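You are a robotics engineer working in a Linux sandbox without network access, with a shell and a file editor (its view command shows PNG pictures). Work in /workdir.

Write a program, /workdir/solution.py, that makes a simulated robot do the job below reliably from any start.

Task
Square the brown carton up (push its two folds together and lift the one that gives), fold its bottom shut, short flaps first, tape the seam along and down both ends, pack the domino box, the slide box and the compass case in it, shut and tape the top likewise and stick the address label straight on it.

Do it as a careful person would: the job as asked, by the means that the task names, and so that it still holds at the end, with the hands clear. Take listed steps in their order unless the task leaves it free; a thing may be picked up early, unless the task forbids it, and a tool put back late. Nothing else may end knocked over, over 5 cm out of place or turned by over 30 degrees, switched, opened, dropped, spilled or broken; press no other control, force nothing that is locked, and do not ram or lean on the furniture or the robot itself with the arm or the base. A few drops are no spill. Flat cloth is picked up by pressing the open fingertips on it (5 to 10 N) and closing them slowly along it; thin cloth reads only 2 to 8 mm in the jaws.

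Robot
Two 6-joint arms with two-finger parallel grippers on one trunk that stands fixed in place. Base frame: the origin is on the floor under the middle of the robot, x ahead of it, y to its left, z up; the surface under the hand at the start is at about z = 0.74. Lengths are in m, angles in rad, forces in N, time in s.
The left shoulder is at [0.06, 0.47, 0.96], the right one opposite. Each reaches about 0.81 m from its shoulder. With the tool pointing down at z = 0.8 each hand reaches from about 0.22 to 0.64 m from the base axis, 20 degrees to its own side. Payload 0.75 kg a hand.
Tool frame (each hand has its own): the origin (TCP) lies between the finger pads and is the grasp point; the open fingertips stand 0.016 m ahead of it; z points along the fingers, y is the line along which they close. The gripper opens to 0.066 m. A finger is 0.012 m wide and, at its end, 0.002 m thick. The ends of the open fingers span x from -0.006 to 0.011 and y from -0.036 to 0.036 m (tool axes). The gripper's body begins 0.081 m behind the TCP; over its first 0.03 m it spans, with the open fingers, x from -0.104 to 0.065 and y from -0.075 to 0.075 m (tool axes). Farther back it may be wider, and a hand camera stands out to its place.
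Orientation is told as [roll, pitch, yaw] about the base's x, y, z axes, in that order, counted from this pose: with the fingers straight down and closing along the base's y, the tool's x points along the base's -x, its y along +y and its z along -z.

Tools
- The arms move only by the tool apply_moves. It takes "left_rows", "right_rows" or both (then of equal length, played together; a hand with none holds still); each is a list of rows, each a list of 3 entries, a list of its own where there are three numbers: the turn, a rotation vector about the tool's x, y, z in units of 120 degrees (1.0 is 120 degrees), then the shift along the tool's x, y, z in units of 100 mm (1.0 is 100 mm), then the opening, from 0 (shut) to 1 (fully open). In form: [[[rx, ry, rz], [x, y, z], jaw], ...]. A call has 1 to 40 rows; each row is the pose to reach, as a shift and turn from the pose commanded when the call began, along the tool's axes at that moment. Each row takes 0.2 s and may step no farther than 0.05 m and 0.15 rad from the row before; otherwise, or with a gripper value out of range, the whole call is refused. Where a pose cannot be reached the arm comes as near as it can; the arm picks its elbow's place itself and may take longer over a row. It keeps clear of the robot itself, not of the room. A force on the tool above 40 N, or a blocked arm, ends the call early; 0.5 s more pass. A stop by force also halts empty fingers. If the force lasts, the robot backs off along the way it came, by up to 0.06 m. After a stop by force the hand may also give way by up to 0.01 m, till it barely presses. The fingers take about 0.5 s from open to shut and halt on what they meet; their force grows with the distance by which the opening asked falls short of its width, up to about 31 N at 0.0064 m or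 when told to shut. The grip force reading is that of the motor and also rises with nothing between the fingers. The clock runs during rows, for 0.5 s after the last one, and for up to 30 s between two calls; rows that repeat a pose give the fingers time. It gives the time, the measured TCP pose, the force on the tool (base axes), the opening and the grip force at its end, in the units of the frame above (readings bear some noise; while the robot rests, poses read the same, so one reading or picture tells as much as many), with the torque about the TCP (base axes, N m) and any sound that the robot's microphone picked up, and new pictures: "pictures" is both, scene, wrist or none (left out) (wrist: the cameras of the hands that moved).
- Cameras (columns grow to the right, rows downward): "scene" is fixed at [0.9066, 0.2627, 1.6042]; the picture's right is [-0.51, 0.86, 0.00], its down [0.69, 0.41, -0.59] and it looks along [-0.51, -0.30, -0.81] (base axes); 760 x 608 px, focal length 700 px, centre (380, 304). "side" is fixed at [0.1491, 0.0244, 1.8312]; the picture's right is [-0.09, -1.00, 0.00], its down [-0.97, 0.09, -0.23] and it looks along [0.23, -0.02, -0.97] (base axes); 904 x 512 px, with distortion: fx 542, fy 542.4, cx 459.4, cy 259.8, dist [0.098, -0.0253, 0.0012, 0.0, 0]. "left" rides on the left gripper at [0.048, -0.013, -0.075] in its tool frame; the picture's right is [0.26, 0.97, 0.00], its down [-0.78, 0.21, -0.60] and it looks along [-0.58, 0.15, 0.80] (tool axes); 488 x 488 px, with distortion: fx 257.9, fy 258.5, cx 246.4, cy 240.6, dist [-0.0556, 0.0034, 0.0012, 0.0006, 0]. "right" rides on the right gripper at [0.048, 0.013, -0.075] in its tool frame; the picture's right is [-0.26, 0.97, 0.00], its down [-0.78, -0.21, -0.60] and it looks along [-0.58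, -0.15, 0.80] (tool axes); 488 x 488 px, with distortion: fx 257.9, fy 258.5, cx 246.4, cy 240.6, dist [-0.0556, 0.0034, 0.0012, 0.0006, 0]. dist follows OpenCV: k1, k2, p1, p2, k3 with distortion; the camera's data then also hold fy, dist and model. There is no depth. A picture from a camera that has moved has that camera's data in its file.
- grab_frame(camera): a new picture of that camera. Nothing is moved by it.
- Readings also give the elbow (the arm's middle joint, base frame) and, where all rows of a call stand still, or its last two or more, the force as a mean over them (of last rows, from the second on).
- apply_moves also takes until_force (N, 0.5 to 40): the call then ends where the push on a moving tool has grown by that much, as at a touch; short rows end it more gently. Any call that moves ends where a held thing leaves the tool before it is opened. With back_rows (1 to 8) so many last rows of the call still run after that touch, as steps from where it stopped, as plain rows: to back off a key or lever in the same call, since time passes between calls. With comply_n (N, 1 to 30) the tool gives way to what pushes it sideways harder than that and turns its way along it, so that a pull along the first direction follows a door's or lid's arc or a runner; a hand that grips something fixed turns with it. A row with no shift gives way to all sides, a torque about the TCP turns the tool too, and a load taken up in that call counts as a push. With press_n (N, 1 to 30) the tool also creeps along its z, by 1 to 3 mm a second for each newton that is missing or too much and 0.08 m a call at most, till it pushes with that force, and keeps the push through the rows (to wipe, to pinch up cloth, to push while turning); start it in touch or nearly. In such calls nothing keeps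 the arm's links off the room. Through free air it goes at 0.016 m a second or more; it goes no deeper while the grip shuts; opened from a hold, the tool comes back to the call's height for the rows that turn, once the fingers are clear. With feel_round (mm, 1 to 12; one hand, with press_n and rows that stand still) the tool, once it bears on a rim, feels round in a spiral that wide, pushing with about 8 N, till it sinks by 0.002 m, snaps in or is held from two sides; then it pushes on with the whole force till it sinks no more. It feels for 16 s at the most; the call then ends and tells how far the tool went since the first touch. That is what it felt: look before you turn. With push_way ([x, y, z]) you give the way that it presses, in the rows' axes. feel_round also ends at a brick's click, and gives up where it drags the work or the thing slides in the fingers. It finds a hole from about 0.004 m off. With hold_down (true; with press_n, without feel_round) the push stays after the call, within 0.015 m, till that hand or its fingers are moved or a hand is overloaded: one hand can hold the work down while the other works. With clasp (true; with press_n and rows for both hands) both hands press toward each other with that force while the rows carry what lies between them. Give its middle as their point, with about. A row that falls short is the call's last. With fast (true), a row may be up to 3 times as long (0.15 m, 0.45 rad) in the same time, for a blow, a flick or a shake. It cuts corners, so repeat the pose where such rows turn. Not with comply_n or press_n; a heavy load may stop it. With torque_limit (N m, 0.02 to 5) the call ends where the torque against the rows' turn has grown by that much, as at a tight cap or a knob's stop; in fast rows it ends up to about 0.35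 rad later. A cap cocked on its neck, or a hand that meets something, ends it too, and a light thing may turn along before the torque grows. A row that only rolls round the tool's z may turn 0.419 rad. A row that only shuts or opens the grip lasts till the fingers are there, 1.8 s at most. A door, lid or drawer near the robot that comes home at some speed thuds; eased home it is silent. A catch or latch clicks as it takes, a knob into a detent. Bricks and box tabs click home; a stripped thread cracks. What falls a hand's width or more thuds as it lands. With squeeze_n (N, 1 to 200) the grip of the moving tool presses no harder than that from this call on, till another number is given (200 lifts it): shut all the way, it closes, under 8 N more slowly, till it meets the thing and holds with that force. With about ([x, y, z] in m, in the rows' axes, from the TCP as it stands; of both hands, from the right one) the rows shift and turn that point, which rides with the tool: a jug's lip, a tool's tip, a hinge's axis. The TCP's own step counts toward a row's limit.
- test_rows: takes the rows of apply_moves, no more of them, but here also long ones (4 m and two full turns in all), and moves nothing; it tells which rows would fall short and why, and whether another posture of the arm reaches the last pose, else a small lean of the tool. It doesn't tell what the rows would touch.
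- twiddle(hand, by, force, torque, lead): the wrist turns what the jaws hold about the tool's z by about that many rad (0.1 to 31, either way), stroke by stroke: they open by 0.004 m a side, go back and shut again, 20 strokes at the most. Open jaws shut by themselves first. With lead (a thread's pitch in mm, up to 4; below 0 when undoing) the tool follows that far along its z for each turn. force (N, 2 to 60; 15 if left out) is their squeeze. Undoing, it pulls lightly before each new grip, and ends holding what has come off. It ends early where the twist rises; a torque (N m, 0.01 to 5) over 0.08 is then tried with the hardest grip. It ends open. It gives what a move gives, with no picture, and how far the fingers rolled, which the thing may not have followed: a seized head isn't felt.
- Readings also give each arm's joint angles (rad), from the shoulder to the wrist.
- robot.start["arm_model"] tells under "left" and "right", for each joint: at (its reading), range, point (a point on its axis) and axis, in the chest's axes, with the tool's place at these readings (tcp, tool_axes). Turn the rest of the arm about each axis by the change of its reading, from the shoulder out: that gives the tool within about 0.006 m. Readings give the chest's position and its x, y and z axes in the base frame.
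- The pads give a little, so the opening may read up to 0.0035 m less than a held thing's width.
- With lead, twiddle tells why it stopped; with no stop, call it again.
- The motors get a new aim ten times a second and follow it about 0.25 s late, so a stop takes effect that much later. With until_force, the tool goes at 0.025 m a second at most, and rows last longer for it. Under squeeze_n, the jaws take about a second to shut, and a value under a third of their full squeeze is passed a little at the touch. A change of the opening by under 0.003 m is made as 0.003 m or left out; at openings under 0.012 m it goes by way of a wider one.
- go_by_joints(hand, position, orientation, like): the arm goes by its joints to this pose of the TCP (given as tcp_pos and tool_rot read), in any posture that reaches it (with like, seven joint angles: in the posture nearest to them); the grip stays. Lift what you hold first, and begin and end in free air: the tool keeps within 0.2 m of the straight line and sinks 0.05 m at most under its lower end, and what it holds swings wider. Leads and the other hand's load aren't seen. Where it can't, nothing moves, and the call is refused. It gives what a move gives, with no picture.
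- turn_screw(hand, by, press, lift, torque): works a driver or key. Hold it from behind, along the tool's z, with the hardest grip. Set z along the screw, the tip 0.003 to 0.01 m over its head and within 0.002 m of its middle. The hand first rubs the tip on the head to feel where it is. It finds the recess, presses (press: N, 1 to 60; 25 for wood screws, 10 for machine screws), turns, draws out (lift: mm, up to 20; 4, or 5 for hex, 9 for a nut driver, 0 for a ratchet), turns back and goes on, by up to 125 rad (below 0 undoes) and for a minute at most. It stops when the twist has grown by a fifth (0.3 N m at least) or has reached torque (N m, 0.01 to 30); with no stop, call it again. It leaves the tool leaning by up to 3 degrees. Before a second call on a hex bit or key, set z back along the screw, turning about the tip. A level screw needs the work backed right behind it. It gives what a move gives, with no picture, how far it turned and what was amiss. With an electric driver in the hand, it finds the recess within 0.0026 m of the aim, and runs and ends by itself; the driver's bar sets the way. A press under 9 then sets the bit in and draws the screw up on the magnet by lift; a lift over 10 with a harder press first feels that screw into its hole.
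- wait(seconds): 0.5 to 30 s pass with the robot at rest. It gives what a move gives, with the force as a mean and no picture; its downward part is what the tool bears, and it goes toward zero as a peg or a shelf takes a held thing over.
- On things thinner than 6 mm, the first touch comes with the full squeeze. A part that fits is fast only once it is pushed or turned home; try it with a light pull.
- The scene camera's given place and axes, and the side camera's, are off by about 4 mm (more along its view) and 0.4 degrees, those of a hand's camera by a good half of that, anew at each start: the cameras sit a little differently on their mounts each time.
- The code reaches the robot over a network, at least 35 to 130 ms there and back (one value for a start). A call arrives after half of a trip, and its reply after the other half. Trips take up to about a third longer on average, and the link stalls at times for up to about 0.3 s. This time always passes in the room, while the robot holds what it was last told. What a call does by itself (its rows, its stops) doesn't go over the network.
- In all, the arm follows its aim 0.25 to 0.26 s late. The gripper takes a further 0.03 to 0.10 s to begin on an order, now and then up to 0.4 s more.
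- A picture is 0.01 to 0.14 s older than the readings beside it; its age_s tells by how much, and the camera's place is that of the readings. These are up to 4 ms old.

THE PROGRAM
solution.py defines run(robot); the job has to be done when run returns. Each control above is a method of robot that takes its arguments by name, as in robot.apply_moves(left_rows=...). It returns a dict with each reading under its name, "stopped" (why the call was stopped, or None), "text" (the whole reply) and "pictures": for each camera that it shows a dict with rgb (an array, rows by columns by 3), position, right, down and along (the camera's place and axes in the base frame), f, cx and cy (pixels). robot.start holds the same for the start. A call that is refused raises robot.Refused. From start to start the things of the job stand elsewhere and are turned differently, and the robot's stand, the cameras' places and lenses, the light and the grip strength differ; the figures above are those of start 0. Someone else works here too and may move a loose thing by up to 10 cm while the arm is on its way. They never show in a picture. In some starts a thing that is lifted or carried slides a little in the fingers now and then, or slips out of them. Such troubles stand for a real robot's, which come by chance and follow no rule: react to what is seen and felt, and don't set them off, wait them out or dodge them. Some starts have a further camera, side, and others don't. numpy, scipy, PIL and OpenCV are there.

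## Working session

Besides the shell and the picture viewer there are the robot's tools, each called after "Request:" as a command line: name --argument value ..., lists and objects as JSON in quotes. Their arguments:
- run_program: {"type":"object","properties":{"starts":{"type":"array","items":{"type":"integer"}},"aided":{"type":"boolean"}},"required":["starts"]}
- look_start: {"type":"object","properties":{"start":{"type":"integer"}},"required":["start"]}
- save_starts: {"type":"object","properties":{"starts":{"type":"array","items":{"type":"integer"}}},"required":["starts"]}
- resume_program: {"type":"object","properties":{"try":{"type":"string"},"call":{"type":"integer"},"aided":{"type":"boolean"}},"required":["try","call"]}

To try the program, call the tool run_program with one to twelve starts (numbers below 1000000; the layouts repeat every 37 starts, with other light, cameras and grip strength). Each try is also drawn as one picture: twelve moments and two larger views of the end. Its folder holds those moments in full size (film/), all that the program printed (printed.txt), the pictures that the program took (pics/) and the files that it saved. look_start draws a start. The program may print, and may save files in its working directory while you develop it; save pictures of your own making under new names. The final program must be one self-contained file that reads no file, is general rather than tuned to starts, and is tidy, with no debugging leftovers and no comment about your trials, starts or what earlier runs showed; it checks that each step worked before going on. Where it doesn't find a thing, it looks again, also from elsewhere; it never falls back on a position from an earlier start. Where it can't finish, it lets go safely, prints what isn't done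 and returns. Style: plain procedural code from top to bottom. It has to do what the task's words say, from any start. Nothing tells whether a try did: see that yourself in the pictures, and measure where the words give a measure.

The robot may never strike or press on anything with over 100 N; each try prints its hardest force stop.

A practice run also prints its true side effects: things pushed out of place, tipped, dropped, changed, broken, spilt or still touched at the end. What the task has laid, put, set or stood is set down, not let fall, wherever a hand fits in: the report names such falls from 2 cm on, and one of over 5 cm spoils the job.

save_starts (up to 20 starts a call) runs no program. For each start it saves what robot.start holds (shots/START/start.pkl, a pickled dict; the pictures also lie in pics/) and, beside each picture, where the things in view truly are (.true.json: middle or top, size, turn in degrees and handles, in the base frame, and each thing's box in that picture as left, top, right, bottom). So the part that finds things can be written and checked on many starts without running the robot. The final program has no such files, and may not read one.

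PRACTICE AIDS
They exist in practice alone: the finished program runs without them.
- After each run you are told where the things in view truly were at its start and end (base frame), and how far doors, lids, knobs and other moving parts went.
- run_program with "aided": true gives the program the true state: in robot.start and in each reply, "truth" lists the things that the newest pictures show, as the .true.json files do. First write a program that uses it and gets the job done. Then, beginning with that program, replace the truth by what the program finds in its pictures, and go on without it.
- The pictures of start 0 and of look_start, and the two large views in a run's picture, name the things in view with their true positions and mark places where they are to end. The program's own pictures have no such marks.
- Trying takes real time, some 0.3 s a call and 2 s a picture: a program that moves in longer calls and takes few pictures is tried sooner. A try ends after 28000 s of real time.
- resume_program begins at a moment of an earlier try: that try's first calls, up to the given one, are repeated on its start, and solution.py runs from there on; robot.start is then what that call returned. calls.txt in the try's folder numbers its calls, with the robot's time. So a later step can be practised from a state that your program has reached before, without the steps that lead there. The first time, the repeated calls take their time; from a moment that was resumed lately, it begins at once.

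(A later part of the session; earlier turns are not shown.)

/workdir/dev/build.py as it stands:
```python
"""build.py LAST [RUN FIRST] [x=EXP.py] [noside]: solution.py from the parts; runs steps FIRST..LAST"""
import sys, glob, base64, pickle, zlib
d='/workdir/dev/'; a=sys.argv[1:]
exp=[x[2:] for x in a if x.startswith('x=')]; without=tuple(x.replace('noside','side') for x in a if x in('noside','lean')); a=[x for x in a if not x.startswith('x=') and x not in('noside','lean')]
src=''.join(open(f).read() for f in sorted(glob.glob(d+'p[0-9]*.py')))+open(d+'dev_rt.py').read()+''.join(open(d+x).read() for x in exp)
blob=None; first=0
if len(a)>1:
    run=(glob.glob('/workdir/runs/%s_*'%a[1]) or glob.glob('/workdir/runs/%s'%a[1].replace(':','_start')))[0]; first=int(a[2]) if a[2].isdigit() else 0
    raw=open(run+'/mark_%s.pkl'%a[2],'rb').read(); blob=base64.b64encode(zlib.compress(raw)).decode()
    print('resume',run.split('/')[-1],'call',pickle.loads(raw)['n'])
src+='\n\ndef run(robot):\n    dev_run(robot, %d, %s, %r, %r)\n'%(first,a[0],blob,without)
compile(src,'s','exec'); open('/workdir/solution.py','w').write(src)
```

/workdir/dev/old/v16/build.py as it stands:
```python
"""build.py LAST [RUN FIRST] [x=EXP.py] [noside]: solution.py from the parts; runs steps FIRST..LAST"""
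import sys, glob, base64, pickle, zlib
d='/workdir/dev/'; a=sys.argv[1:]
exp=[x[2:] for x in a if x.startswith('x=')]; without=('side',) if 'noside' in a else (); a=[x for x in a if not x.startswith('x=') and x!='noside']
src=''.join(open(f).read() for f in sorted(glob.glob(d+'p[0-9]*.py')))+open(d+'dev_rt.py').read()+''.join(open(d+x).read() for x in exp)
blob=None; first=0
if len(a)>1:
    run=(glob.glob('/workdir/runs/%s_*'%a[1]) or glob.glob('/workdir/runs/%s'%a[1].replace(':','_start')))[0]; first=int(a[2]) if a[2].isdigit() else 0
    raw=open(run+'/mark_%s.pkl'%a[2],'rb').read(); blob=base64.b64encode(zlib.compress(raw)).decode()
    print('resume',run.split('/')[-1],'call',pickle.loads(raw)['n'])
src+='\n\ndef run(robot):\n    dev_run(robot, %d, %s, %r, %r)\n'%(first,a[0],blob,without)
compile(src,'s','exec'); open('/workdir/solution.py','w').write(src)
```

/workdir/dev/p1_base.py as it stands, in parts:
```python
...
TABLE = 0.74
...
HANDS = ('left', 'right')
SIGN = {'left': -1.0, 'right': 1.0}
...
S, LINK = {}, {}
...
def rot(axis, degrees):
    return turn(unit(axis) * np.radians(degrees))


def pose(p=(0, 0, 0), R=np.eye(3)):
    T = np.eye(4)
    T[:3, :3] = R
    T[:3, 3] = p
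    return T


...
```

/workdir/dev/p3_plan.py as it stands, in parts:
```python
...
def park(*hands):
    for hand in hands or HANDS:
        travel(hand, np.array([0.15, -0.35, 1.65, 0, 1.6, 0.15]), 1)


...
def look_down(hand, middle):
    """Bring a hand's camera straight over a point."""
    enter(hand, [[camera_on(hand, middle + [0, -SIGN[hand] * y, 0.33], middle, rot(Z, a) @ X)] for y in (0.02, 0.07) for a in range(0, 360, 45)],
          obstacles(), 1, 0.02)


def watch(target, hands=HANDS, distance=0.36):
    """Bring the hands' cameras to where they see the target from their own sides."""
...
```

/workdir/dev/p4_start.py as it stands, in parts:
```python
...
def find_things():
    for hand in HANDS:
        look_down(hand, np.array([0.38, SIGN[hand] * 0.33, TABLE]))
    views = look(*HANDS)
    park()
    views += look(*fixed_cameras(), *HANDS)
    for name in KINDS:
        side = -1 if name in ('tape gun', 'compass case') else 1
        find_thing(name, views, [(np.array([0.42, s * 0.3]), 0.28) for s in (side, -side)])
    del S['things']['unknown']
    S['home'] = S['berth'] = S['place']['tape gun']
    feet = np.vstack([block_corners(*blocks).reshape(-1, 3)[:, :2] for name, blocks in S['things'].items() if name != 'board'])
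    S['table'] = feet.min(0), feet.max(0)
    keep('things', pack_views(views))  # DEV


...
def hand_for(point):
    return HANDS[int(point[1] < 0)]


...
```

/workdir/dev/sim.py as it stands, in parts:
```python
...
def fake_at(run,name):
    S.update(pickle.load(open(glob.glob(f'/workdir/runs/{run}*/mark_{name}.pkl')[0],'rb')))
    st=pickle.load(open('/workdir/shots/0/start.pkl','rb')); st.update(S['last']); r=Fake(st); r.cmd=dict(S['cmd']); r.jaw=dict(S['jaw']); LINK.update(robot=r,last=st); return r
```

Request:
run_program --starts '[0,10,13,19,27,28,29,31,32,35,36,15]' --aided true

```text
start 0: the program ran to its end; ended at 159 s after 113 calls; force stops 0; side effects: none; picture: runs/090_start0/film.png
truly, at the start (base frame, m): brown carton middle [0.463, 0.032, 0.742], turned -105.0 degrees; domino box middle [0.446, 0.289, 0.758], turned -109.0 degrees; brown carton inside top [0.422, 0.043, 0.818], turned -105.0 degrees; slide box middle [0.312, 0.182, 0.758], turned -107.0 degrees; compass case middle [0.447, -0.521, 0.755], turned -160.0 degrees; address label middle [0.557, 0.266, 0.815], turned -120.0 degrees; brown carton back wall middle [0.424, -0.113, 0.751], turned to 178.0 degrees (shut 90.0, open 0.0); brown carton back bottom flap middle [0.341, -0.091, 0.751], turned to 0.0 degrees (shut 90.0, open 0.0); brown carton back top flap middle [0.508, -0.135, 0.751], turned to 0.0 degrees (shut 90.0, open 0.0); brown carton left bottom flap middle [0.392, 0.087, 0.748], turned to 0.0 degrees (shut 90.0, open 0.0); brown carton front bottom flap middle [0.379, 0.054, 0.742], turned to 0.0 degrees (shut 90.0, open 0.0); brown carton left wall middle [0.471, 0.066, 0.748], turned to 2.0 degrees (shut 90.0, open 0.0); blue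 tape gun middle [0.427, -0.365, 0.769], turned 11.0 degrees; label feeder middle [0.588, 0.248, 0.777], turned -120.0 degrees; brown carton front top flap middle [0.546, 0.01, 0.742], turned to 0.0 degrees (shut 90.0, open 0.0); brown carton left top flap middle [0.551, 0.045, 0.748], turned to 0.0 degrees (shut 90.0, open 0.0)
truly, at the end (base frame, m): brown carton middle [0.463, 0.032, 0.742], turned -105.0 degrees; domino box middle [0.446, 0.289, 0.758], turned -109.0 degrees; brown carton inside top [0.422, 0.043, 0.818], turned -105.0 degrees; slide box middle [0.312, 0.182, 0.758], turned -107.0 degrees; compass case middle [0.447, -0.521, 0.755], turned -160.0 degrees; address label middle [0.557, 0.266, 0.815], turned -120.0 degrees; blue tape gun middle [0.427, -0.365, 0.769], turned 11.0 degrees
truly, parts that move: brown carton back wall turns from 90 (shut) to 0 (open) degrees: 178 at the start, 178 to 178 on the way, 178 at the end; brown carton back bottom flap turns from 90 (shut) to 0 (open) degrees: 0 at the start, 0 to 0 on the way, 0 at the end; brown carton back top flap turns from 90 (shut) to 0 (open) degrees: 0 at the start, 0 to 0 on the way, 0 at the end; brown carton left bottom flap turns from 90 (shut) to 0 (open) degrees: 0 at the start, 0 to 0 on the way, 0 at the end; brown carton front bottom flap turns from 90 (shut) to 0 (open) degrees: 0 at the start, 0 to 0 on the way, 0 at the end; brown carton left wall turns from 90 (shut) to 0 (open) degrees: 2 at the start, 2 to 2 on the way, 2 at the end; brown carton front top flap turns from 90 (shut) to 0 (open) degrees: 0 at the start, 0 to 0 on the way, 0 at the end; brown carton left top flap turns from 90 (shut) to 0 (open) degrees: 0 at the start, 0 to 0 on the way, 0 at the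 end
Trouble: the left arm does not reach
Trouble: the left arm does not reach
Trouble: the left arm does not reach
Trouble: the left arm does not reach
Trouble: the left arm does not reach
Trouble: the left arm does not reach
FAIL Failed('too many mishaps')

start 10: the program ran to its end; ended at 161 s after 113 calls; force stops 0; side effects: none; picture: runs/090_start10/film.png
truly, at the start (base frame, m): brown carton middle [0.367, 0.112, 0.742], turned -82.0 degrees; domino box middle [0.392, 0.441, 0.758], turned 22.0 degrees; brown carton inside top [0.325, 0.106, 0.818], turned -82.0 degrees; slide box middle [0.47, 0.323, 0.758], turned -11.0 degrees; compass case middle [0.432, -0.369, 0.755], turned -165.0 degrees; address label middle [0.594, 0.331, 0.815], turned -59.0 degrees; brown carton back wall middle [0.388, -0.037, 0.751], turned to 178.0 degrees (shut 90.0, open 0.0); brown carton back bottom flap middle [0.303, -0.049, 0.751], turned to 0.0 degrees (shut 90.0, open 0.0); brown carton right bottom flap middle [0.312, -0.083, 0.744], turned to -0.0 degrees (shut 90.0, open 0.0); brown carton back top flap middle [0.474, -0.024, 0.751], turned to 0.0 degrees (shut 90.0, open 0.0); brown carton front bottom flap middle [0.281, 0.099, 0.742], turned to 0.0 degrees (shut 90.0, open 0.0); brown carton left wall middle [0.362, 0.147, 0.748], turned to 2.0 degrees (shut 90.0, open 0.0); brown carton left bottom flap middle [0.28, 0.135, 0.748], turned to 0.0 degrees (shut 90.0, open 0.0); brown carton front top flap middle [0.452, 0.124, 0.742], turned to 0.0 degrees (shut 90.0, open 0.0); blue tape gun middle [0.446, -0.216, 0.769], turned 9.0 degrees; brown carton left top flap middle [0.443, 0.158, 0.748], turned to 0.0 degrees (shut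 90.0, open 0.0)
truly, at the end (base frame, m): brown carton middle [0.367, 0.112, 0.742], turned -82.0 degrees; domino box middle [0.392, 0.441, 0.758], turned 22.0 degrees; brown carton inside top [0.325, 0.106, 0.818], turned -82.0 degrees; slide box middle [0.47, 0.323, 0.758], turned -11.0 degrees; compass case middle [0.432, -0.369, 0.755], turned -165.0 degrees; address label middle [0.594, 0.331, 0.815], turned -59.0 degrees
truly, parts that move: brown carton back wall turns from 90 (shut) to 0 (open) degrees: 178 at the start, 178 to 178 on the way, 178 at the end; brown carton back bottom flap turns from 90 (shut) to 0 (open) degrees: 0 at the start, 0 to 0 on the way, 0 at the end; brown carton right bottom flap turns from 90 (shut) to 0 (open) degrees: -0 at the start, -0 to -0 on the way, -0 at the end; brown carton back top flap turns from 90 (shut) to 0 (open) degrees: 0 at the start, 0 to 0 on the way, 0 at the end; brown carton front bottom flap turns from 90 (shut) to 0 (open) degrees: 0 at the start, 0 to 0 on the way, 0 at the end; brown carton left wall turns from 90 (shut) to 0 (open) degrees: 2 at the start, 2 to 2 on the way, 2 at the end; brown carton left bottom flap turns from 90 (shut) to 0 (open) degrees: 0 at the start, 0 to 0 on the way, 0 at the end; brown carton front top flap turns from 90 (shut) to 0 (open) degrees: 0 at the start, 0 to 0 on the way, 0 at the end
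Trouble: the left arm does not reach
Trouble: the left arm does not reach
Trouble: the left arm does not reach
Trouble: the left arm does not reach
Trouble: the left arm does not reach
Trouble: the left arm does not reach
FAIL Failed('too many mishaps')

start 13: the program ran to its end; ended at 162 s after 113 calls; force stops 0; side effects: none; picture: runs/090_start13/film.png
truly, at the start (base frame, m): brown carton middle [0.399, 0.188, 0.742], turned -92.0 degrees; domino box middle [0.341, 0.537, 0.758], turned -7.0 degrees; brown carton inside top [0.357, 0.19, 0.818], turned -92.0 degrees; slide box middle [0.33, 0.419, 0.758], turned 134.0 degrees; compass case middle [0.404, -0.337, 0.755], turned -3.0 degrees; address label middle [0.531, 0.51, 0.815], turned -102.0 degrees; brown carton back bottom flap middle [0.307, 0.042, 0.751], turned to 0.0 degrees (shut 90.0, open 0.0); brown carton back wall middle [0.393, 0.038, 0.751], turned to 178.0 degrees (shut 90.0, open 0.0); brown carton front bottom flap middle [0.313, 0.192, 0.742], turned to 0.0 degrees (shut 90.0, open 0.0); brown carton left bottom flap middle [0.318, 0.226, 0.748], turned to 0.0 degrees (shut 90.0, open 0.0); brown carton back top flap middle [0.479, 0.035, 0.751], turned to 0.0 degrees (shut 90.0, open 0.0); brown carton left wall middle [0.401, 0.223, 0.748], turned to 2.0 degrees (shut 90.0, open 0.0); brown carton front top flap middle [0.485, 0.184, 0.742], turned to 0.0 degrees (shut 90.0, open 0.0); brown carton left top flap middle [0.483, 0.22, 0.748], turned to 0.0 degrees (shut 90.0, open 0.0); label feeder middle [0.565, 0.503, 0.777], turned -102.0 degrees; blue tape gun middle [0.475, -0.182, 0.769], turned -8.0 degrees
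truly, at the end (base frame, m): brown carton middle [0.399, 0.188, 0.742], turned -92.0 degrees; domino box middle [0.341, 0.537, 0.758], turned -7.0 degrees; brown carton inside top [0.357, 0.19, 0.818], turned -92.0 degrees; slide box middle [0.33, 0.419, 0.758], turned 134.0 degrees; compass case middle [0.404, -0.337, 0.755], turned -3.0 degrees; address label middle [0.531, 0.51, 0.815], turned -102.0 degrees; label feeder middle [0.565, 0.503, 0.777], turned -102.0 degrees; brown carton left bottom flap middle [0.318, 0.226, 0.748], turned to 0.0 degrees (shut 90.0, open 0.0)
truly, parts that move: brown carton back bottom flap turns from 90 (shut) to 0 (open) degrees: 0 at the start, 0 to 0 on the way, 0 at the end; brown carton back wall turns from 90 (shut) to 0 (open) degrees: 178 at the start, 178 to 178 on the way, 178 at the end; brown carton front bottom flap turns from 90 (shut) to 0 (open) degrees: 0 at the start, 0 to 0 on the way, 0 at the end; brown carton left bottom flap turns from 90 (shut) to 0 (open) degrees: 0 at the start, 0 to 0 on the way, 0 at the end; brown carton back top flap turns from 90 (shut) to 0 (open) degrees: 0 at the start, 0 to 0 on the way, 0 at the end; brown carton left wall turns from 90 (shut) to 0 (open) degrees: 2 at the start, 2 to 2 on the way, 2 at the end; brown carton front top flap turns from 90 (shut) to 0 (open) degrees: 0 at the start, 0 to 0 on the way, 0 at the end; brown carton left top flap turns from 90 (shut) to 0 (open) degrees: 0 at the start, 0 to 0 on the way, 0 at the end
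Trouble: the left arm does not reach
Trouble: the left arm does not reach
Trouble: the left arm does not reach
Trouble: the left arm does not reach
Trouble: the left arm does not reach
Trouble: the left arm does not reach
FAIL Failed('too many mishaps')

start 19: the program ran to its end; ended at 170 s after 112 calls; force stops 0; side effects: none; picture: runs/090_start19/film.png
truly, at the start (base frame, m): brown carton middle [0.45, 0.117, 0.742], turned -90.0 degrees; domino box middle [0.334, 0.414, 0.758], turned 1.0 degrees; brown carton inside top [0.408, 0.117, 0.818], turned -90.0 degrees; slide box middle [0.328, 0.298, 0.758], turned -150.0 degrees; compass case middle [0.442, -0.441, 0.755], turned -67.0 degrees; address label middle [0.526, 0.358, 0.815], turned -90.0 degrees; brown carton back bottom flap middle [0.364, -0.032, 0.751], turned to 0.0 degrees (shut 90.0, open 0.0); brown carton left bottom flap middle [0.368, 0.153, 0.748], turned to 0.0 degrees (shut 90.0, open 0.0); brown carton front bottom flap middle [0.364, 0.117, 0.742], turned to 0.0 degrees (shut 90.0, open 0.0); brown carton back wall middle [0.45, -0.032, 0.751], turned to 178.0 degrees (shut 90.0, open 0.0); brown carton left wall middle [0.45, 0.153, 0.748], turned to 2.0 degrees (shut 90.0, open 0.0); label feeder middle [0.561, 0.357, 0.777], turned -90.0 degrees; brown carton back top flap middle [0.536, -0.032, 0.751], turned to 0.0 degrees (shut 90.0, open 0.0); brown carton left top flap middle [0.532, 0.153, 0.748], turned to 0.0 degrees (shut 90.0, open 0.0); brown carton front top flap middle [0.536, 0.117, 0.742], turned to 0.0 degrees (shut 90.0, open 0.0); blue tape gun middle [0.454, -0.254, 0.769], turned 10.0 degrees
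truly, at the end (base frame, m): brown carton middle [0.45, 0.117, 0.742], turned -90.0 degrees; domino box middle [0.334, 0.414, 0.758], turned 1.0 degrees; brown carton inside top [0.408, 0.117, 0.818], turned -90.0 degrees; slide box middle [0.328, 0.298, 0.758], turned -150.0 degrees; compass case middle [0.442, -0.441, 0.755], turned -67.0 degrees; address label middle [0.526, 0.358, 0.815], turned -90.0 degrees; label feeder middle [0.561, 0.357, 0.777], turned -90.0 degrees; blue tape gun middle [0.454, -0.254, 0.769], turned 10.0 degrees
truly, parts that move: brown carton back bottom flap turns from 90 (shut) to 0 (open) degrees: 0 at the start, 0 to 0 on the way, 0 at the end; brown carton left bottom flap turns from 90 (shut) to 0 (open) degrees: 0 at the start, 0 to 0 on the way, 0 at the end; brown carton front bottom flap turns from 90 (shut) to 0 (open) degrees: 0 at the start, 0 to 0 on the way, 0 at the end; brown carton back wall turns from 90 (shut) to 0 (open) degrees: 178 at the start, 178 to 178 on the way, 178 at the end; brown carton left wall turns from 90 (shut) to 0 (open) degrees: 2 at the start, 2 to 2 on the way, 2 at the end; brown carton back top flap turns from 90 (shut) to 0 (open) degrees: 0 at the start, 0 to 0 on the way, 0 at the end; brown carton left top flap turns from 90 (shut) to 0 (open) degrees: 0 at the start, 0 to 0 on the way, 0 at the end; brown carton front top flap turns from 90 (shut) to 0 (open) degrees: 0 at the start, 0 to 0 on the way, 0 at the end
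Trouble: the left arm does not reach
Trouble: the left arm does not reach
Trouble: the left arm does not reach
Trouble: the left arm does not reach
Trouble: the left arm does not reach
Trouble: the left arm does not reach
FAIL Failed('too many mishaps')

start 27: the program ran to its end; ended at 163 s after 113 calls; force stops 0; side effects: none; picture: runs/090_start27/film.png
truly, at the start (base frame, m): brown carton middle [0.45, 0.117, 0.742], turned -90.0 degrees; domino box middle [0.364, 0.445, 0.758], turned -20.0 degrees; brown carton inside top [0.408, 0.117, 0.818], turned -90.0 degrees; slide box middle [0.325, 0.289, 0.758], turned 147.0 degrees; compass case middle [0.375, -0.421, 0.755], turned 157.0 degrees; address label middle [0.526, 0.358, 0.815], turned -90.0 degrees; brown carton back bottom flap middle [0.364, -0.032, 0.751], turned to 0.0 degrees (shut 90.0, open 0.0); brown carton back wall middle [0.45, -0.032, 0.751], turned to 178.0 degrees (shut 90.0, open 0.0); brown carton front bottom flap middle [0.364, 0.117, 0.742], turned to 0.0 degrees (shut 90.0, open 0.0); brown carton left bottom flap middle [0.368, 0.153, 0.748], turned to 0.0 degrees (shut 90.0, open 0.0); brown carton back top flap middle [0.536, -0.032, 0.751], turned to 0.0 degrees (shut 90.0, open 0.0); brown carton left wall middle [0.45, 0.153, 0.748], turned to 2.0 degrees (shut 90.0, open 0.0); label feeder middle [0.561, 0.357, 0.777], turned -90.0 degrees; brown carton front top flap middle [0.536, 0.117, 0.742], turned to 0.0 degrees (shut 90.0, open 0.0); brown carton left top flap middle [0.532, 0.153, 0.748], turned to 0.0 degrees (shut 90.0, open 0.0); blue tape gun middle [0.454, -0.254, 0.769], turned 10.0 degrees
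truly, at the end (base frame, m): brown carton middle [0.45, 0.117, 0.742], turned -90.0 degrees; domino box middle [0.364, 0.445, 0.758], turned -20.0 degrees; brown carton inside top [0.408, 0.117, 0.818], turned -90.0 degrees; slide box middle [0.325, 0.289, 0.758], turned 147.0 degrees; compass case middle [0.375, -0.421, 0.755], turned 157.0 degrees; address label middle [0.526, 0.358, 0.815], turned -90.0 degrees; label feeder middle [0.561, 0.357, 0.777], turned -90.0 degrees; blue tape gun middle [0.454, -0.254, 0.769], turned 10.0 degrees
truly, parts that move: brown carton back bottom flap turns from 90 (shut) to 0 (open) degrees: 0 at the start, 0 to 0 on the way, 0 at the end; brown carton back wall turns from 90 (shut) to 0 (open) degrees: 178 at the start, 178 to 178 on the way, 178 at the end; brown carton front bottom flap turns from 90 (shut) to 0 (open) degrees: 0 at the start, 0 to 0 on the way, 0 at the end; brown carton left bottom flap turns from 90 (shut) to 0 (open) degrees: 0 at the start, 0 to 0 on the way, 0 at the end; brown carton back top flap turns from 90 (shut) to 0 (open) degrees: 0 at the start, 0 to 0 on the way, 0 at the end; brown carton left wall turns from 90 (shut) to 0 (open) degrees: 2 at the start, 2 to 2 on the way, 2 at the end; brown carton front top flap turns from 90 (shut) to 0 (open) degrees: 0 at the start, 0 to 0 on the way, 0 at the end; brown carton left top flap turns from 90 (shut) to 0 (open) degrees: 0 at the start, 0 to 0 on the way, 0 at the end
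Trouble: the left arm does not reach
Trouble: the left arm does not reach
Trouble: the left arm does not reach
Trouble: the left arm does not reach
Trouble: the left arm does not reach
Trouble: the left arm does not reach
FAIL Failed('too many mishaps')

start 28: the program ran to its end; ended at 165 s after 112 calls; force stops 0; side effects: none; picture: runs/090_start28/film.png
truly, at the start (base frame, m): brown carton middle [0.405, 0.129, 0.742], turned -78.0 degrees; domino box middle [0.339, 0.427, 0.758], turned -173.0 degrees; brown carton inside top [0.364, 0.12, 0.818], turned -78.0 degrees; slide box middle [0.391, 0.305, 0.758], turned 13.0 degrees; compass case middle [0.502, -0.401, 0.755], turned 141.0 degrees; address label middle [0.531, 0.383, 0.815], turned -70.0 degrees; brown carton back bottom flap middle [0.353, -0.036, 0.751], turned to 0.0 degrees (shut 90.0, open 0.0); brown carton back wall middle [0.437, -0.017, 0.751], turned to 178.0 degrees (shut 90.0, open 0.0); brown carton front bottom flap middle [0.32, 0.111, 0.742], turned to 0.0 degrees (shut 90.0, open 0.0); brown carton back top flap middle [0.521, 0.001, 0.751], turned to 0.0 degrees (shut 90.0, open 0.0); brown carton left bottom flap middle [0.317, 0.146, 0.748], turned to 0.0 degrees (shut 90.0, open 0.0); brown carton left wall middle [0.397, 0.163, 0.748], turned to 2.0 degrees (shut 90.0, open 0.0); blue tape gun middle [0.447, -0.23, 0.769], turned 16.0 degrees; label feeder middle [0.565, 0.395, 0.777], turned -70.0 degrees; brown carton left top flap middle [0.478, 0.181, 0.748], turned to 0.0 degrees (shut 90.0, open 0.0); brown carton front top flap middle [0.489, 0.148, 0.742], turned to 0.0 degrees (shut 90.0, open 0.0)
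truly, at the end (base frame, m): brown carton middle [0.405, 0.129, 0.742], turned -78.0 degrees; domino box middle [0.339, 0.427, 0.758], turned -173.0 degrees; brown carton inside top [0.364, 0.12, 0.818], turned -78.0 degrees; slide box middle [0.391, 0.305, 0.758], turned 13.0 degrees; compass case middle [0.502, -0.401, 0.755], turned 141.0 degrees; address label middle [0.531, 0.383, 0.815], turned -70.0 degrees; label feeder middle [0.565, 0.395, 0.777], turned -70.0 degrees
truly, parts that move: brown carton back bottom flap turns from 90 (shut) to 0 (open) degrees: 0 at the start, 0 to 0 on the way, 0 at the end; brown carton back wall turns from 90 (shut) to 0 (open) degrees: 178 at the start, 178 to 178 on the way, 178 at the end; brown carton front bottom flap turns from 90 (shut) to 0 (open) degrees: 0 at the start, 0 to 0 on the way, 0 at the end; brown carton back top flap turns from 90 (shut) to 0 (open) degrees: 0 at the start, 0 to 0 on the way, 0 at the end; brown carton left bottom flap turns from 90 (shut) to 0 (open) degrees: 0 at the start, 0 to 0 on the way, 0 at the end; brown carton left wall turns from 90 (shut) to 0 (open) degrees: 2 at the start, 2 to 2 on the way, 2 at the end; brown carton left top flap turns from 90 (shut) to 0 (open) degrees: 0 at the start, 0 to 0 on the way, 0 at the end; brown carton front top flap turns from 90 (shut) to 0 (open) degrees: 0 at the start, 0 to 0 on the way, 0 at the end
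Trouble: the left arm does not reach
Trouble: the left arm does not reach
Trouble: the left arm does not reach
Trouble: the left arm does not reach
Trouble: the left arm does not reach
Trouble: the left arm does not reach
FAIL Failed('too many mishaps')

start 29: the program ran to its end; ended at 150 s after 112 calls; force stops 0; side effects: none; picture: runs/090_start29/film.png
truly, at the start (base frame, m): brown carton middle [0.459, 0.139, 0.742], turned -101.0 degrees; domino box middle [0.458, 0.501, 0.758], turned -163.0 degrees; brown carton inside top [0.418, 0.147, 0.818], turned -101.0 degrees; slide box middle [0.477, 0.364, 0.758], turned -99.0 degrees; compass case middle [0.356, -0.386, 0.755], turned 118.0 degrees; address label middle [0.609, 0.408, 0.815], turned -93.0 degrees; brown carton back bottom flap middle [0.345, 0.009, 0.751], turned to 0.0 degrees (shut 90.0, open 0.0); brown carton back wall middle [0.43, -0.008, 0.751], turned to 178.0 degrees (shut 90.0, open 0.0); brown carton front bottom flap middle [0.375, 0.156, 0.742], turned to 0.0 degrees (shut 90.0, open 0.0); brown carton left bottom flap middle [0.386, 0.19, 0.748], turned to 0.0 degrees (shut 90.0, open 0.0); brown carton back top flap middle [0.514, -0.025, 0.751], turned to 0.0 degrees (shut 90.0, open 0.0); brown carton left wall middle [0.466, 0.173, 0.748], turned to 2.0 degrees (shut 90.0, open 0.0); brown carton front top flap middle [0.544, 0.122, 0.742], turned to 0.0 degrees (shut 90.0, open 0.0); brown carton left top flap middle [0.547, 0.157, 0.748], turned to 0.0 degrees (shut 90.0, open 0.0); label feeder middle [0.645, 0.406, 0.777], turned -93.0 degrees
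truly, at the end (base frame, m): brown carton middle [0.459, 0.139, 0.742], turned -101.0 degrees; domino box middle [0.458, 0.501, 0.758], turned -163.0 degrees; brown carton inside top [0.418, 0.147, 0.818], turned -101.0 degrees; slide box middle [0.477, 0.364, 0.758], turned -99.0 degrees; compass case middle [0.356, -0.386, 0.755], turned 118.0 degrees; address label middle [0.609, 0.408, 0.815], turned -93.0 degrees
truly, parts that move: brown carton back bottom flap turns from 90 (shut) to 0 (open) degrees: 0 at the start, 0 to 0 on the way, 0 at the end; brown carton back wall turns from 90 (shut) to 0 (open) degrees: 178 at the start, 178 to 178 on the way, 178 at the end; brown carton front bottom flap turns from 90 (shut) to 0 (open) degrees: 0 at the start, 0 to 0 on the way, 0 at the end; brown carton left bottom flap turns from 90 (shut) to 0 (open) degrees: 0 at the start, 0 to 0 on the way, 0 at the end; brown carton back top flap turns from 90 (shut) to 0 (open) degrees: 0 at the start, 0 to 0 on the way, 0 at the end; brown carton left wall turns from 90 (shut) to 0 (open) degrees: 2 at the start, 2 to 2 on the way, 2 at the end; brown carton front top flap turns from 90 (shut) to 0 (open) degrees: 0 at the start, 0 to 0 on the way, 0 at the end; brown carton left top flap turns from 90 (shut) to 0 (open) degrees: 0 at the start, 0 to 0 on the way, 0 at the end
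Trouble: the left arm does not reach
Trouble: the left arm does not reach
Trouble: the left arm does not reach
Trouble: the left arm does not reach
Trouble: the left arm does not reach
Trouble: the left arm does not reach
FAIL Failed('too many mishaps')

start 31: the program ran to its end; ended at 164 s after 112 calls; force stops 0; side effects: none; picture: runs/090_start31/film.png
truly, at the start (base frame, m): brown carton middle [0.45, 0.117, 0.742], turned -90.0 degrees; domino box middle [0.349, 0.365, 0.758], turned 11.0 degrees; brown carton inside top [0.408, 0.117, 0.818], turned -90.0 degrees; slide box middle [0.471, 0.462, 0.758], turned 0.0 degrees; compass case middle [0.47, -0.401, 0.755], turned 92.0 degrees; address label middle [0.526, 0.358, 0.815], turned -90.0 degrees; brown carton back bottom flap middle [0.364, -0.032, 0.751], turned to 0.0 degrees (shut 90.0, open 0.0); brown carton back wall middle [0.45, -0.032, 0.751], turned to 178.0 degrees (shut 90.0, open 0.0); brown carton front bottom flap middle [0.364, 0.117, 0.742], turned to 0.0 degrees (shut 90.0, open 0.0); label feeder middle [0.561, 0.357, 0.777], turned -90.0 degrees; brown carton left bottom flap middle [0.368, 0.153, 0.748], turned to 0.0 degrees (shut 90.0, open 0.0); brown carton left wall middle [0.45, 0.153, 0.748], turned to 2.0 degrees (shut 90.0, open 0.0); brown carton back top flap middle [0.536, -0.032, 0.751], turned to 0.0 degrees (shut 90.0, open 0.0); brown carton front top flap middle [0.536, 0.117, 0.742], turned to 0.0 degrees (shut 90.0, open 0.0); brown carton left top flap middle [0.532, 0.153, 0.748], turned to 0.0 degrees (shut 90.0, open 0.0); blue tape gun middle [0.454, -0.254, 0.769], turned 10.0 degrees
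truly, at the end (base frame, m): brown carton middle [0.45, 0.117, 0.742], turned -90.0 degrees; domino box middle [0.349, 0.365, 0.758], turned 11.0 degrees; brown carton inside top [0.408, 0.117, 0.818], turned -90.0 degrees; slide box middle [0.471, 0.462, 0.758], turned 0.0 degrees; compass case middle [0.47, -0.401, 0.755], turned 92.0 degrees; address label middle [0.526, 0.358, 0.815], turned -90.0 degrees; label feeder middle [0.561, 0.357, 0.777], turned -90.0 degrees; blue tape gun middle [0.454, -0.254, 0.769], turned 10.0 degrees
truly, parts that move: brown carton back bottom flap turns from 90 (shut) to 0 (open) degrees: 0 at the start, 0 to 0 on the way, 0 at the end; brown carton back wall turns from 90 (shut) to 0 (open) degrees: 178 at the start, 178 to 178 on the way, 178 at the end; brown carton front bottom flap turns from 90 (shut) to 0 (open) degrees: 0 at the start, 0 to 0 on the way, 0 at the end; brown carton left bottom flap turns from 90 (shut) to 0 (open) degrees: 0 at the start, 0 to 0 on the way, 0 at the end; brown carton left wall turns from 90 (shut) to 0 (open) degrees: 2 at the start, 2 to 2 on the way, 2 at the end; brown carton back top flap turns from 90 (shut) to 0 (open) degrees: 0 at the start, 0 to 0 on the way, 0 at the end; brown carton front top flap turns from 90 (shut) to 0 (open) degrees: 0 at the start, 0 to 0 on the way, 0 at the end; brown carton left top flap turns from 90 (shut) to 0 (open) degrees: 0 at the start, 0 to 0 on the way, 0 at the end
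Trouble: the left arm does not reach
Trouble: the left arm does not reach
Trouble: the left arm does not reach
Trouble: the left arm does not reach
Trouble: the left arm does not reach
Trouble: the left arm does not reach
FAIL Failed('too many mishaps')

start 32: the program ran to its end; ended at 163 s after 112 calls; force stops 0; side effects: none; picture: runs/090_start32/film.png
truly, at the start (base frame, m): brown carton middle [0.45, 0.117, 0.742], turned -90.0 degrees; domino box middle [0.361, 0.453, 0.758], turned -20.0 degrees; brown carton inside top [0.408, 0.117, 0.818], turned -90.0 degrees; slide box middle [0.401, 0.33, 0.758], turned -26.0 degrees; compass case middle [0.377, -0.398, 0.755], turned -170.0 degrees; address label middle [0.526, 0.358, 0.815], turned -90.0 degrees; brown carton back bottom flap middle [0.364, -0.032, 0.751], turned to 0.0 degrees (shut 90.0, open 0.0); brown carton back wall middle [0.45, -0.032, 0.751], turned to 178.0 degrees (shut 90.0, open 0.0); brown carton front bottom flap middle [0.364, 0.117, 0.742], turned to 0.0 degrees (shut 90.0, open 0.0); brown carton left bottom flap middle [0.368, 0.153, 0.748], turned to 0.0 degrees (shut 90.0, open 0.0); label feeder middle [0.561, 0.357, 0.777], turned -90.0 degrees; brown carton left wall middle [0.45, 0.153, 0.748], turned to 2.0 degrees (shut 90.0, open 0.0); brown carton back top flap middle [0.536, -0.032, 0.751], turned to 0.0 degrees (shut 90.0, open 0.0); blue tape gun middle [0.454, -0.254, 0.769], turned 10.0 degrees; brown carton front top flap middle [0.536, 0.117, 0.742], turned to 0.0 degrees (shut 90.0, open 0.0); brown carton left top flap middle [0.532, 0.153, 0.748], turned to 0.0 degrees (shut 90.0, open 0.0)
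truly, at the end (base frame, m): brown carton middle [0.45, 0.117, 0.742], turned -90.0 degrees; domino box middle [0.361, 0.453, 0.758], turned -20.0 degrees; brown carton inside top [0.408, 0.117, 0.818], turned -90.0 degrees; slide box middle [0.401, 0.33, 0.758], turned -26.0 degrees; compass case middle [0.377, -0.398, 0.755], turned -170.0 degrees; address label middle [0.526, 0.358, 0.815], turned -90.0 degrees; label feeder middle [0.561, 0.357, 0.777], turned -90.0 degrees; blue tape gun middle [0.454, -0.254, 0.769], turned 10.0 degrees
truly, parts that move: brown carton back bottom flap turns from 90 (shut) to 0 (open) degrees: 0 at the start, 0 to 0 on the way, 0 at the end; brown carton back wall turns from 90 (shut) to 0 (open) degrees: 178 at the start, 178 to 178 on the way, 178 at the end; brown carton front bottom flap turns from 90 (shut) to 0 (open) degrees: 0 at the start, 0 to 0 on the way, 0 at the end; brown carton left bottom flap turns from 90 (shut) to 0 (open) degrees: 0 at the start, 0 to 0 on the way, 0 at the end; brown carton left wall turns from 90 (shut) to 0 (open) degrees: 2 at the start, 2 to 2 on the way, 2 at the end; brown carton back top flap turns from 90 (shut) to 0 (open) degrees: 0 at the start, 0 to 0 on the way, 0 at the end; brown carton front top flap turns from 90 (shut) to 0 (open) degrees: 0 at the start, 0 to 0 on the way, 0 at the end; brown carton left top flap turns from 90 (shut) to 0 (open) degrees: 0 at the start, 0 to 0 on the way, 0 at the end
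Trouble: the left arm does not reach
Trouble: the left arm does not reach
Trouble: the left arm does not reach
Trouble: the left arm does not reach
Trouble: the left arm does not reach
Trouble: the left arm does not reach
FAIL Failed('too many mishaps')

start 35: the program ran to its end; ended at 156 s after 112 calls; force stops 0; side effects: none; picture: runs/090_start35/film.png
truly, at the start (base frame, m): brown carton middle [0.468, 0.119, 0.742], turned -83.0 degrees; domino box middle [0.364, 0.424, 0.758], turned -177.0 degrees; brown carton inside top [0.427, 0.114, 0.818], turned -83.0 degrees; slide box middle [0.34, 0.313, 0.758], turned 59.0 degrees; compass case middle [0.477, -0.397, 0.755], turned -19.0 degrees; address label middle [0.536, 0.336, 0.815], turned -73.0 degrees; brown carton back bottom flap middle [0.402, -0.041, 0.751], turned to 0.0 degrees (shut 90.0, open 0.0); brown carton front bottom flap middle [0.383, 0.108, 0.742], turned to 0.0 degrees (shut 90.0, open 0.0); brown carton left bottom flap middle [0.382, 0.143, 0.748], turned to 0.0 degrees (shut 90.0, open 0.0); brown carton back wall middle [0.487, -0.03, 0.751], turned to 178.0 degrees (shut 90.0, open 0.0); brown carton left wall middle [0.464, 0.154, 0.748], turned to 2.0 degrees (shut 90.0, open 0.0); label feeder middle [0.57, 0.346, 0.777], turned -73.0 degrees; brown carton left top flap middle [0.546, 0.164, 0.748], turned to 0.0 degrees (shut 90.0, open 0.0); blue tape gun middle [0.463, -0.227, 0.769], turned 16.0 degrees; brown carton back top flap middle [0.573, -0.019, 0.751], turned to 0.0 degrees (shut 90.0, open 0.0); brown carton front top flap middle [0.554, 0.13, 0.742], turned to 0.0 degrees (shut 90.0, open 0.0)
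truly, at the end (base frame, m): brown carton middle [0.468, 0.119, 0.742], turned -83.0 degrees; domino box middle [0.364, 0.424, 0.758], turned -177.0 degrees; brown carton inside top [0.427, 0.114, 0.818], turned -83.0 degrees; slide box middle [0.34, 0.313, 0.758], turned 59.0 degrees; compass case middle [0.477, -0.397, 0.755], turned -19.0 degrees; address label middle [0.536, 0.336, 0.815], turned -73.0 degrees; label feeder middle [0.57, 0.346, 0.777], turned -73.0 degrees
truly, parts that move: brown carton back bottom flap turns from 90 (shut) to 0 (open) degrees: 0 at the start, 0 to 0 on the way, 0 at the end; brown carton front bottom flap turns from 90 (shut) to 0 (open) degrees: 0 at the start, 0 to 0 on the way, 0 at the end; brown carton left bottom flap turns from 90 (shut) to 0 (open) degrees: 0 at the start, 0 to 0 on the way, 0 at the end; brown carton back wall turns from 90 (shut) to 0 (open) degrees: 178 at the start, 178 to 178 on the way, 178 at the end; brown carton left wall turns from 90 (shut) to 0 (open) degrees: 2 at the start, 2 to 2 on the way, 2 at the end; brown carton left top flap turns from 90 (shut) to 0 (open) degrees: 0 at the start, 0 to 0 on the way, 0 at the end; brown carton back top flap turns from 90 (shut) to 0 (open) degrees: 0 at the start, 0 to 0 on the way, 0 at the end; brown carton front top flap turns from 90 (shut) to 0 (open) degrees: 0 at the start, 0 to 0 on the way, 0 at the end
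Trouble: the left arm does not reach
Trouble: the left arm does not reach
Trouble: the left arm does not reach
Trouble: the left arm does not reach
Trouble: the left arm does not reach
Trouble: the left arm does not reach
FAIL Failed('too many mishaps')

start 36: the program ran to its end; ended at 150 s after 112 calls; force stops 0; side effects: none; picture: runs/090_start36/film.png
truly, at the start (base frame, m): brown carton middle [0.45, 0.117, 0.742], turned -90.0 degrees; domino box middle [0.364, 0.437, 0.758], turned -164.0 degrees; brown carton inside top [0.408, 0.117, 0.818], turned -90.0 degrees; slide box middle [0.323, 0.32, 0.758], turned 99.0 degrees; compass case middle [0.507, -0.399, 0.755], turned -40.0 degrees; address label middle [0.526, 0.358, 0.815], turned -90.0 degrees; brown carton back bottom flap middle [0.364, -0.032, 0.751], turned to 0.0 degrees (shut 90.0, open 0.0); brown carton back wall middle [0.45, -0.032, 0.751], turned to 178.0 degrees (shut 90.0, open 0.0); brown carton back top flap middle [0.536, -0.032, 0.751], turned to 0.0 degrees (shut 90.0, open 0.0); brown carton front bottom flap middle [0.364, 0.117, 0.742], turned to 0.0 degrees (shut 90.0, open 0.0); label feeder middle [0.561, 0.357, 0.777], turned -90.0 degrees; brown carton left bottom flap middle [0.368, 0.153, 0.748], turned to 0.0 degrees (shut 90.0, open 0.0); blue tape gun middle [0.454, -0.254, 0.769], turned 10.0 degrees; brown carton left wall middle [0.45, 0.153, 0.748], turned to 2.0 degrees (shut 90.0, open 0.0); brown carton front top flap middle [0.536, 0.117, 0.742], turned to 0.0 degrees (shut 90.0, open 0.0); brown carton left top flap middle [0.532, 0.153, 0.748], turned to 0.0 degrees (shut 90.0, open 0.0)
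truly, at the end (base frame, m): brown carton middle [0.45, 0.117, 0.742], turned -90.0 degrees; domino box middle [0.364, 0.437, 0.758], turned -164.0 degrees; brown carton inside top [0.408, 0.117, 0.818], turned -90.0 degrees; slide box middle [0.323, 0.32, 0.758], turned 99.0 degrees; compass case middle [0.507, -0.399, 0.755], turned -40.0 degrees; address label middle [0.526, 0.358, 0.815], turned -90.0 degrees; label feeder middle [0.561, 0.357, 0.777], turned -90.0 degrees; blue tape gun middle [0.454, -0.254, 0.769], turned 10.0 degrees
truly, parts that move: brown carton back bottom flap turns from 90 (shut) to 0 (open) degrees: 0 at the start, 0 to 0 on the way, 0 at the end; brown carton back wall turns from 90 (shut) to 0 (open) degrees: 178 at the start, 178 to 178 on the way, 178 at the end; brown carton back top flap turns from 90 (shut) to 0 (open) degrees: 0 at the start, 0 to 0 on the way, 0 at the end; brown carton front bottom flap turns from 90 (shut) to 0 (open) degrees: 0 at the start, 0 to 0 on the way, 0 at the end; brown carton left bottom flap turns from 90 (shut) to 0 (open) degrees: 0 at the start, 0 to 0 on the way, 0 at the end; brown carton left wall turns from 90 (shut) to 0 (open) degrees: 2 at the start, 2 to 2 on the way, 2 at the end; brown carton front top flap turns from 90 (shut) to 0 (open) degrees: 0 at the start, 0 to 0 on the way, 0 at the end; brown carton left top flap turns from 90 (shut) to 0 (open) degrees: 0 at the start, 0 to 0 on the way, 0 at the end
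Trouble: the left arm does not reach
Trouble: the left arm does not reach
Trouble: the left arm does not reach
Trouble: the left arm does not reach
Trouble: the left arm does not reach
Trouble: the left arm does not reach
FAIL Failed('too many mishaps')

start 15: the program ran to its end; ended at 154 s after 112 calls; force stops 0; side effects: none; picture: runs/090_start15/film.png
truly, at the start (base frame, m): brown carton middle [0.387, 0.123, 0.742], turned -72.0 degrees; domino box middle [0.37, 0.432, 0.758], turned 12.0 degrees; brown carton inside top [0.347, 0.11, 0.818], turned -72.0 degrees; slide box middle [0.444, 0.319, 0.758], turned -40.0 degrees; compass case middle [0.357, -0.422, 0.755], turned -56.0 degrees; address label middle [0.566, 0.329, 0.815], turned -63.0 degrees; brown carton back bottom flap middle [0.35, -0.046, 0.751], turned to 0.0 degrees (shut 90.0, open 0.0); brown carton front bottom flap middle [0.305, 0.096, 0.742], turned to 0.0 degrees (shut 90.0, open 0.0); brown carton right bottom flap middle [0.365, -0.079, 0.744], turned to -0.0 degrees (shut 90.0, open 0.0); brown carton left bottom flap middle [0.298, 0.131, 0.748], turned to 0.0 degrees (shut 90.0, open 0.0); brown carton back wall middle [0.433, -0.02, 0.751], turned to 178.0 degrees (shut 90.0, open 0.0); label feeder middle [0.597, 0.345, 0.777], turned -63.0 degrees; brown carton left wall middle [0.377, 0.156, 0.748], turned to 2.0 degrees (shut 90.0, open 0.0); brown carton left top flap middle [0.455, 0.181, 0.748], turned to 0.0 degrees (shut 90.0, open 0.0); brown carton back top flap middle [0.515, 0.006, 0.751], turned to 0.0 degrees (shut 90.0, open 0.0); brown carton front top flap middle [0.469, 0.149, 0.742], turned to 0.0 degrees (shut 90.0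, open 0.0)
truly, at the end (base frame, m): brown carton middle [0.387, 0.123, 0.742], turned -72.0 degrees; domino box middle [0.37, 0.432, 0.758], turned 12.0 degrees; brown carton inside top [0.347, 0.11, 0.818], turned -72.0 degrees; slide box middle [0.444, 0.319, 0.758], turned -40.0 degrees; compass case middle [0.357, -0.422, 0.755], turned -56.0 degrees; address label middle [0.566, 0.329, 0.815], turned -63.0 degrees; blue tape gun middle [0.446, -0.263, 0.769], turned 2.0 degrees
truly, parts that move: brown carton back bottom flap turns from 90 (shut) to 0 (open) degrees: 0 at the start, 0 to 0 on the way, 0 at the end; brown carton front bottom flap turns from 90 (shut) to 0 (open) degrees: 0 at the start, 0 to 0 on the way, 0 at the end; brown carton right bottom flap turns from 90 (shut) to 0 (open) degrees: -0 at the start, -0 to -0 on the way, -0 at the end; brown carton left bottom flap turns from 90 (shut) to 0 (open) degrees: 0 at the start, 0 to 0 on the way, 0 at the end; brown carton back wall turns from 90 (shut) to 0 (open) degrees: 178 at the start, 178 to 178 on the way, 178 at the end; brown carton left wall turns from 90 (shut) to 0 (open) degrees: 2 at the start, 2 to 2 on the way, 2 at the end; brown carton left top flap turns from 90 (shut) to 0 (open) degrees: 0 at the start, 0 to 0 on the way, 0 at the end; brown carton back top flap turns from 90 (shut) to 0 (open) degrees: 0 at the start, 0 to 0 on the way, 0 at the end
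Trouble: the left arm does not reach
Trouble: the left arm does not reach
Trouble: the left arm does not reach
Trouble: the left arm does not reach
Trouble: the left arm does not reach
Trouble: the left arm does not reach
FAIL Failed('too many mishaps')
```

```bash
cd /workdir/dev; sed -i 's/np.array(\[0.38, SIGN\[hand\] \* 0.33, TABLE\])/np.array([0.38, -SIGN[hand] * 0.33, TABLE])/' p4_start.py
cat > /tmp/ld.py <<'EOF'
exec(open('/workdir/dev/sim.py').read())
LINES=[]
def log(*a,**k): LINES.append(' '.join(map(str,a)))
r=fake_at('009','cal'); LINK['quiet']=2
for h in HANDS: S['force'].setdefault(h,np.zeros(3))
S['things']={'board':([pose([0.74, 0, 0.84], rot(Y, 30))], [np.array([0.07, 0.4, 0.2])]),'unknown':([pose([0.5, 0, TABLE])], [np.array([0.3, 0.7, 0.08])])}
park()
for hand in HANDS: look_down(hand, np.array([0.38, -SIGN[hand] * 0.33, TABLE]))
park(); print([l for l in LINES if 'enter' in l], r.t)
for x in (0.22,0.3,0.4,0.5,0.6,0.66):
    row=[]
    for y in (-0.6,-0.45,-0.3,-0.15,-0.02,0.02,0.15,0.3,0.45,0.6):
        LINES.clear(); m=np.array([x,y,TABLE]); h=hand_for(m)
        try: look_down(h,m); row.append([l for l in LINES if 'enter' in l][0].split()[3])
        except Failed as e: row.append('X')
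        try: watch(m,[h],0.3); row[-1]+='w'
        except Failed: row[-1]+='-'
        park(h)
    print(x,*['%7s'%s for s in row])
EOF
OMP_NUM_THREADS=1 python3 /tmp/ld.py
```

```text
['  enter left look_down 0.47 5', '  enter right look_down 0.47 3'] 10.0
0.22   0.46w   0.47w   0.47w   0.47w   0.46w   0.46w   0.47w   0.47w   0.47w   0.46w
0.3   0.46w   0.47w   0.47w   0.47w   0.46w   0.46w   0.47w   0.47w   0.47w   0.47w
0.4   0.46w   0.47w   0.47w   0.47w   0.46w   0.46w   0.47w   0.47w   0.47w   0.47w
0.5   0.46w   0.46w   0.46w   0.46w   0.45w   0.45w   0.46w   0.46w   0.46w   0.46w
0.6   0.45w   0.45w   0.46w   0.44w   0.28w   0.29w   0.44w   0.46w   0.45w   0.45w
0.66   0.43w   0.44w   0.44w   0.28w      Xw      Xw   0.31w   0.44w   0.45w   0.43w
```

```bash
cd /workdir/dev; python3 final.py; python3 build.py 14 noside lean
```

```text
undefined set()
unused set()
2482 lines; longest 145
```

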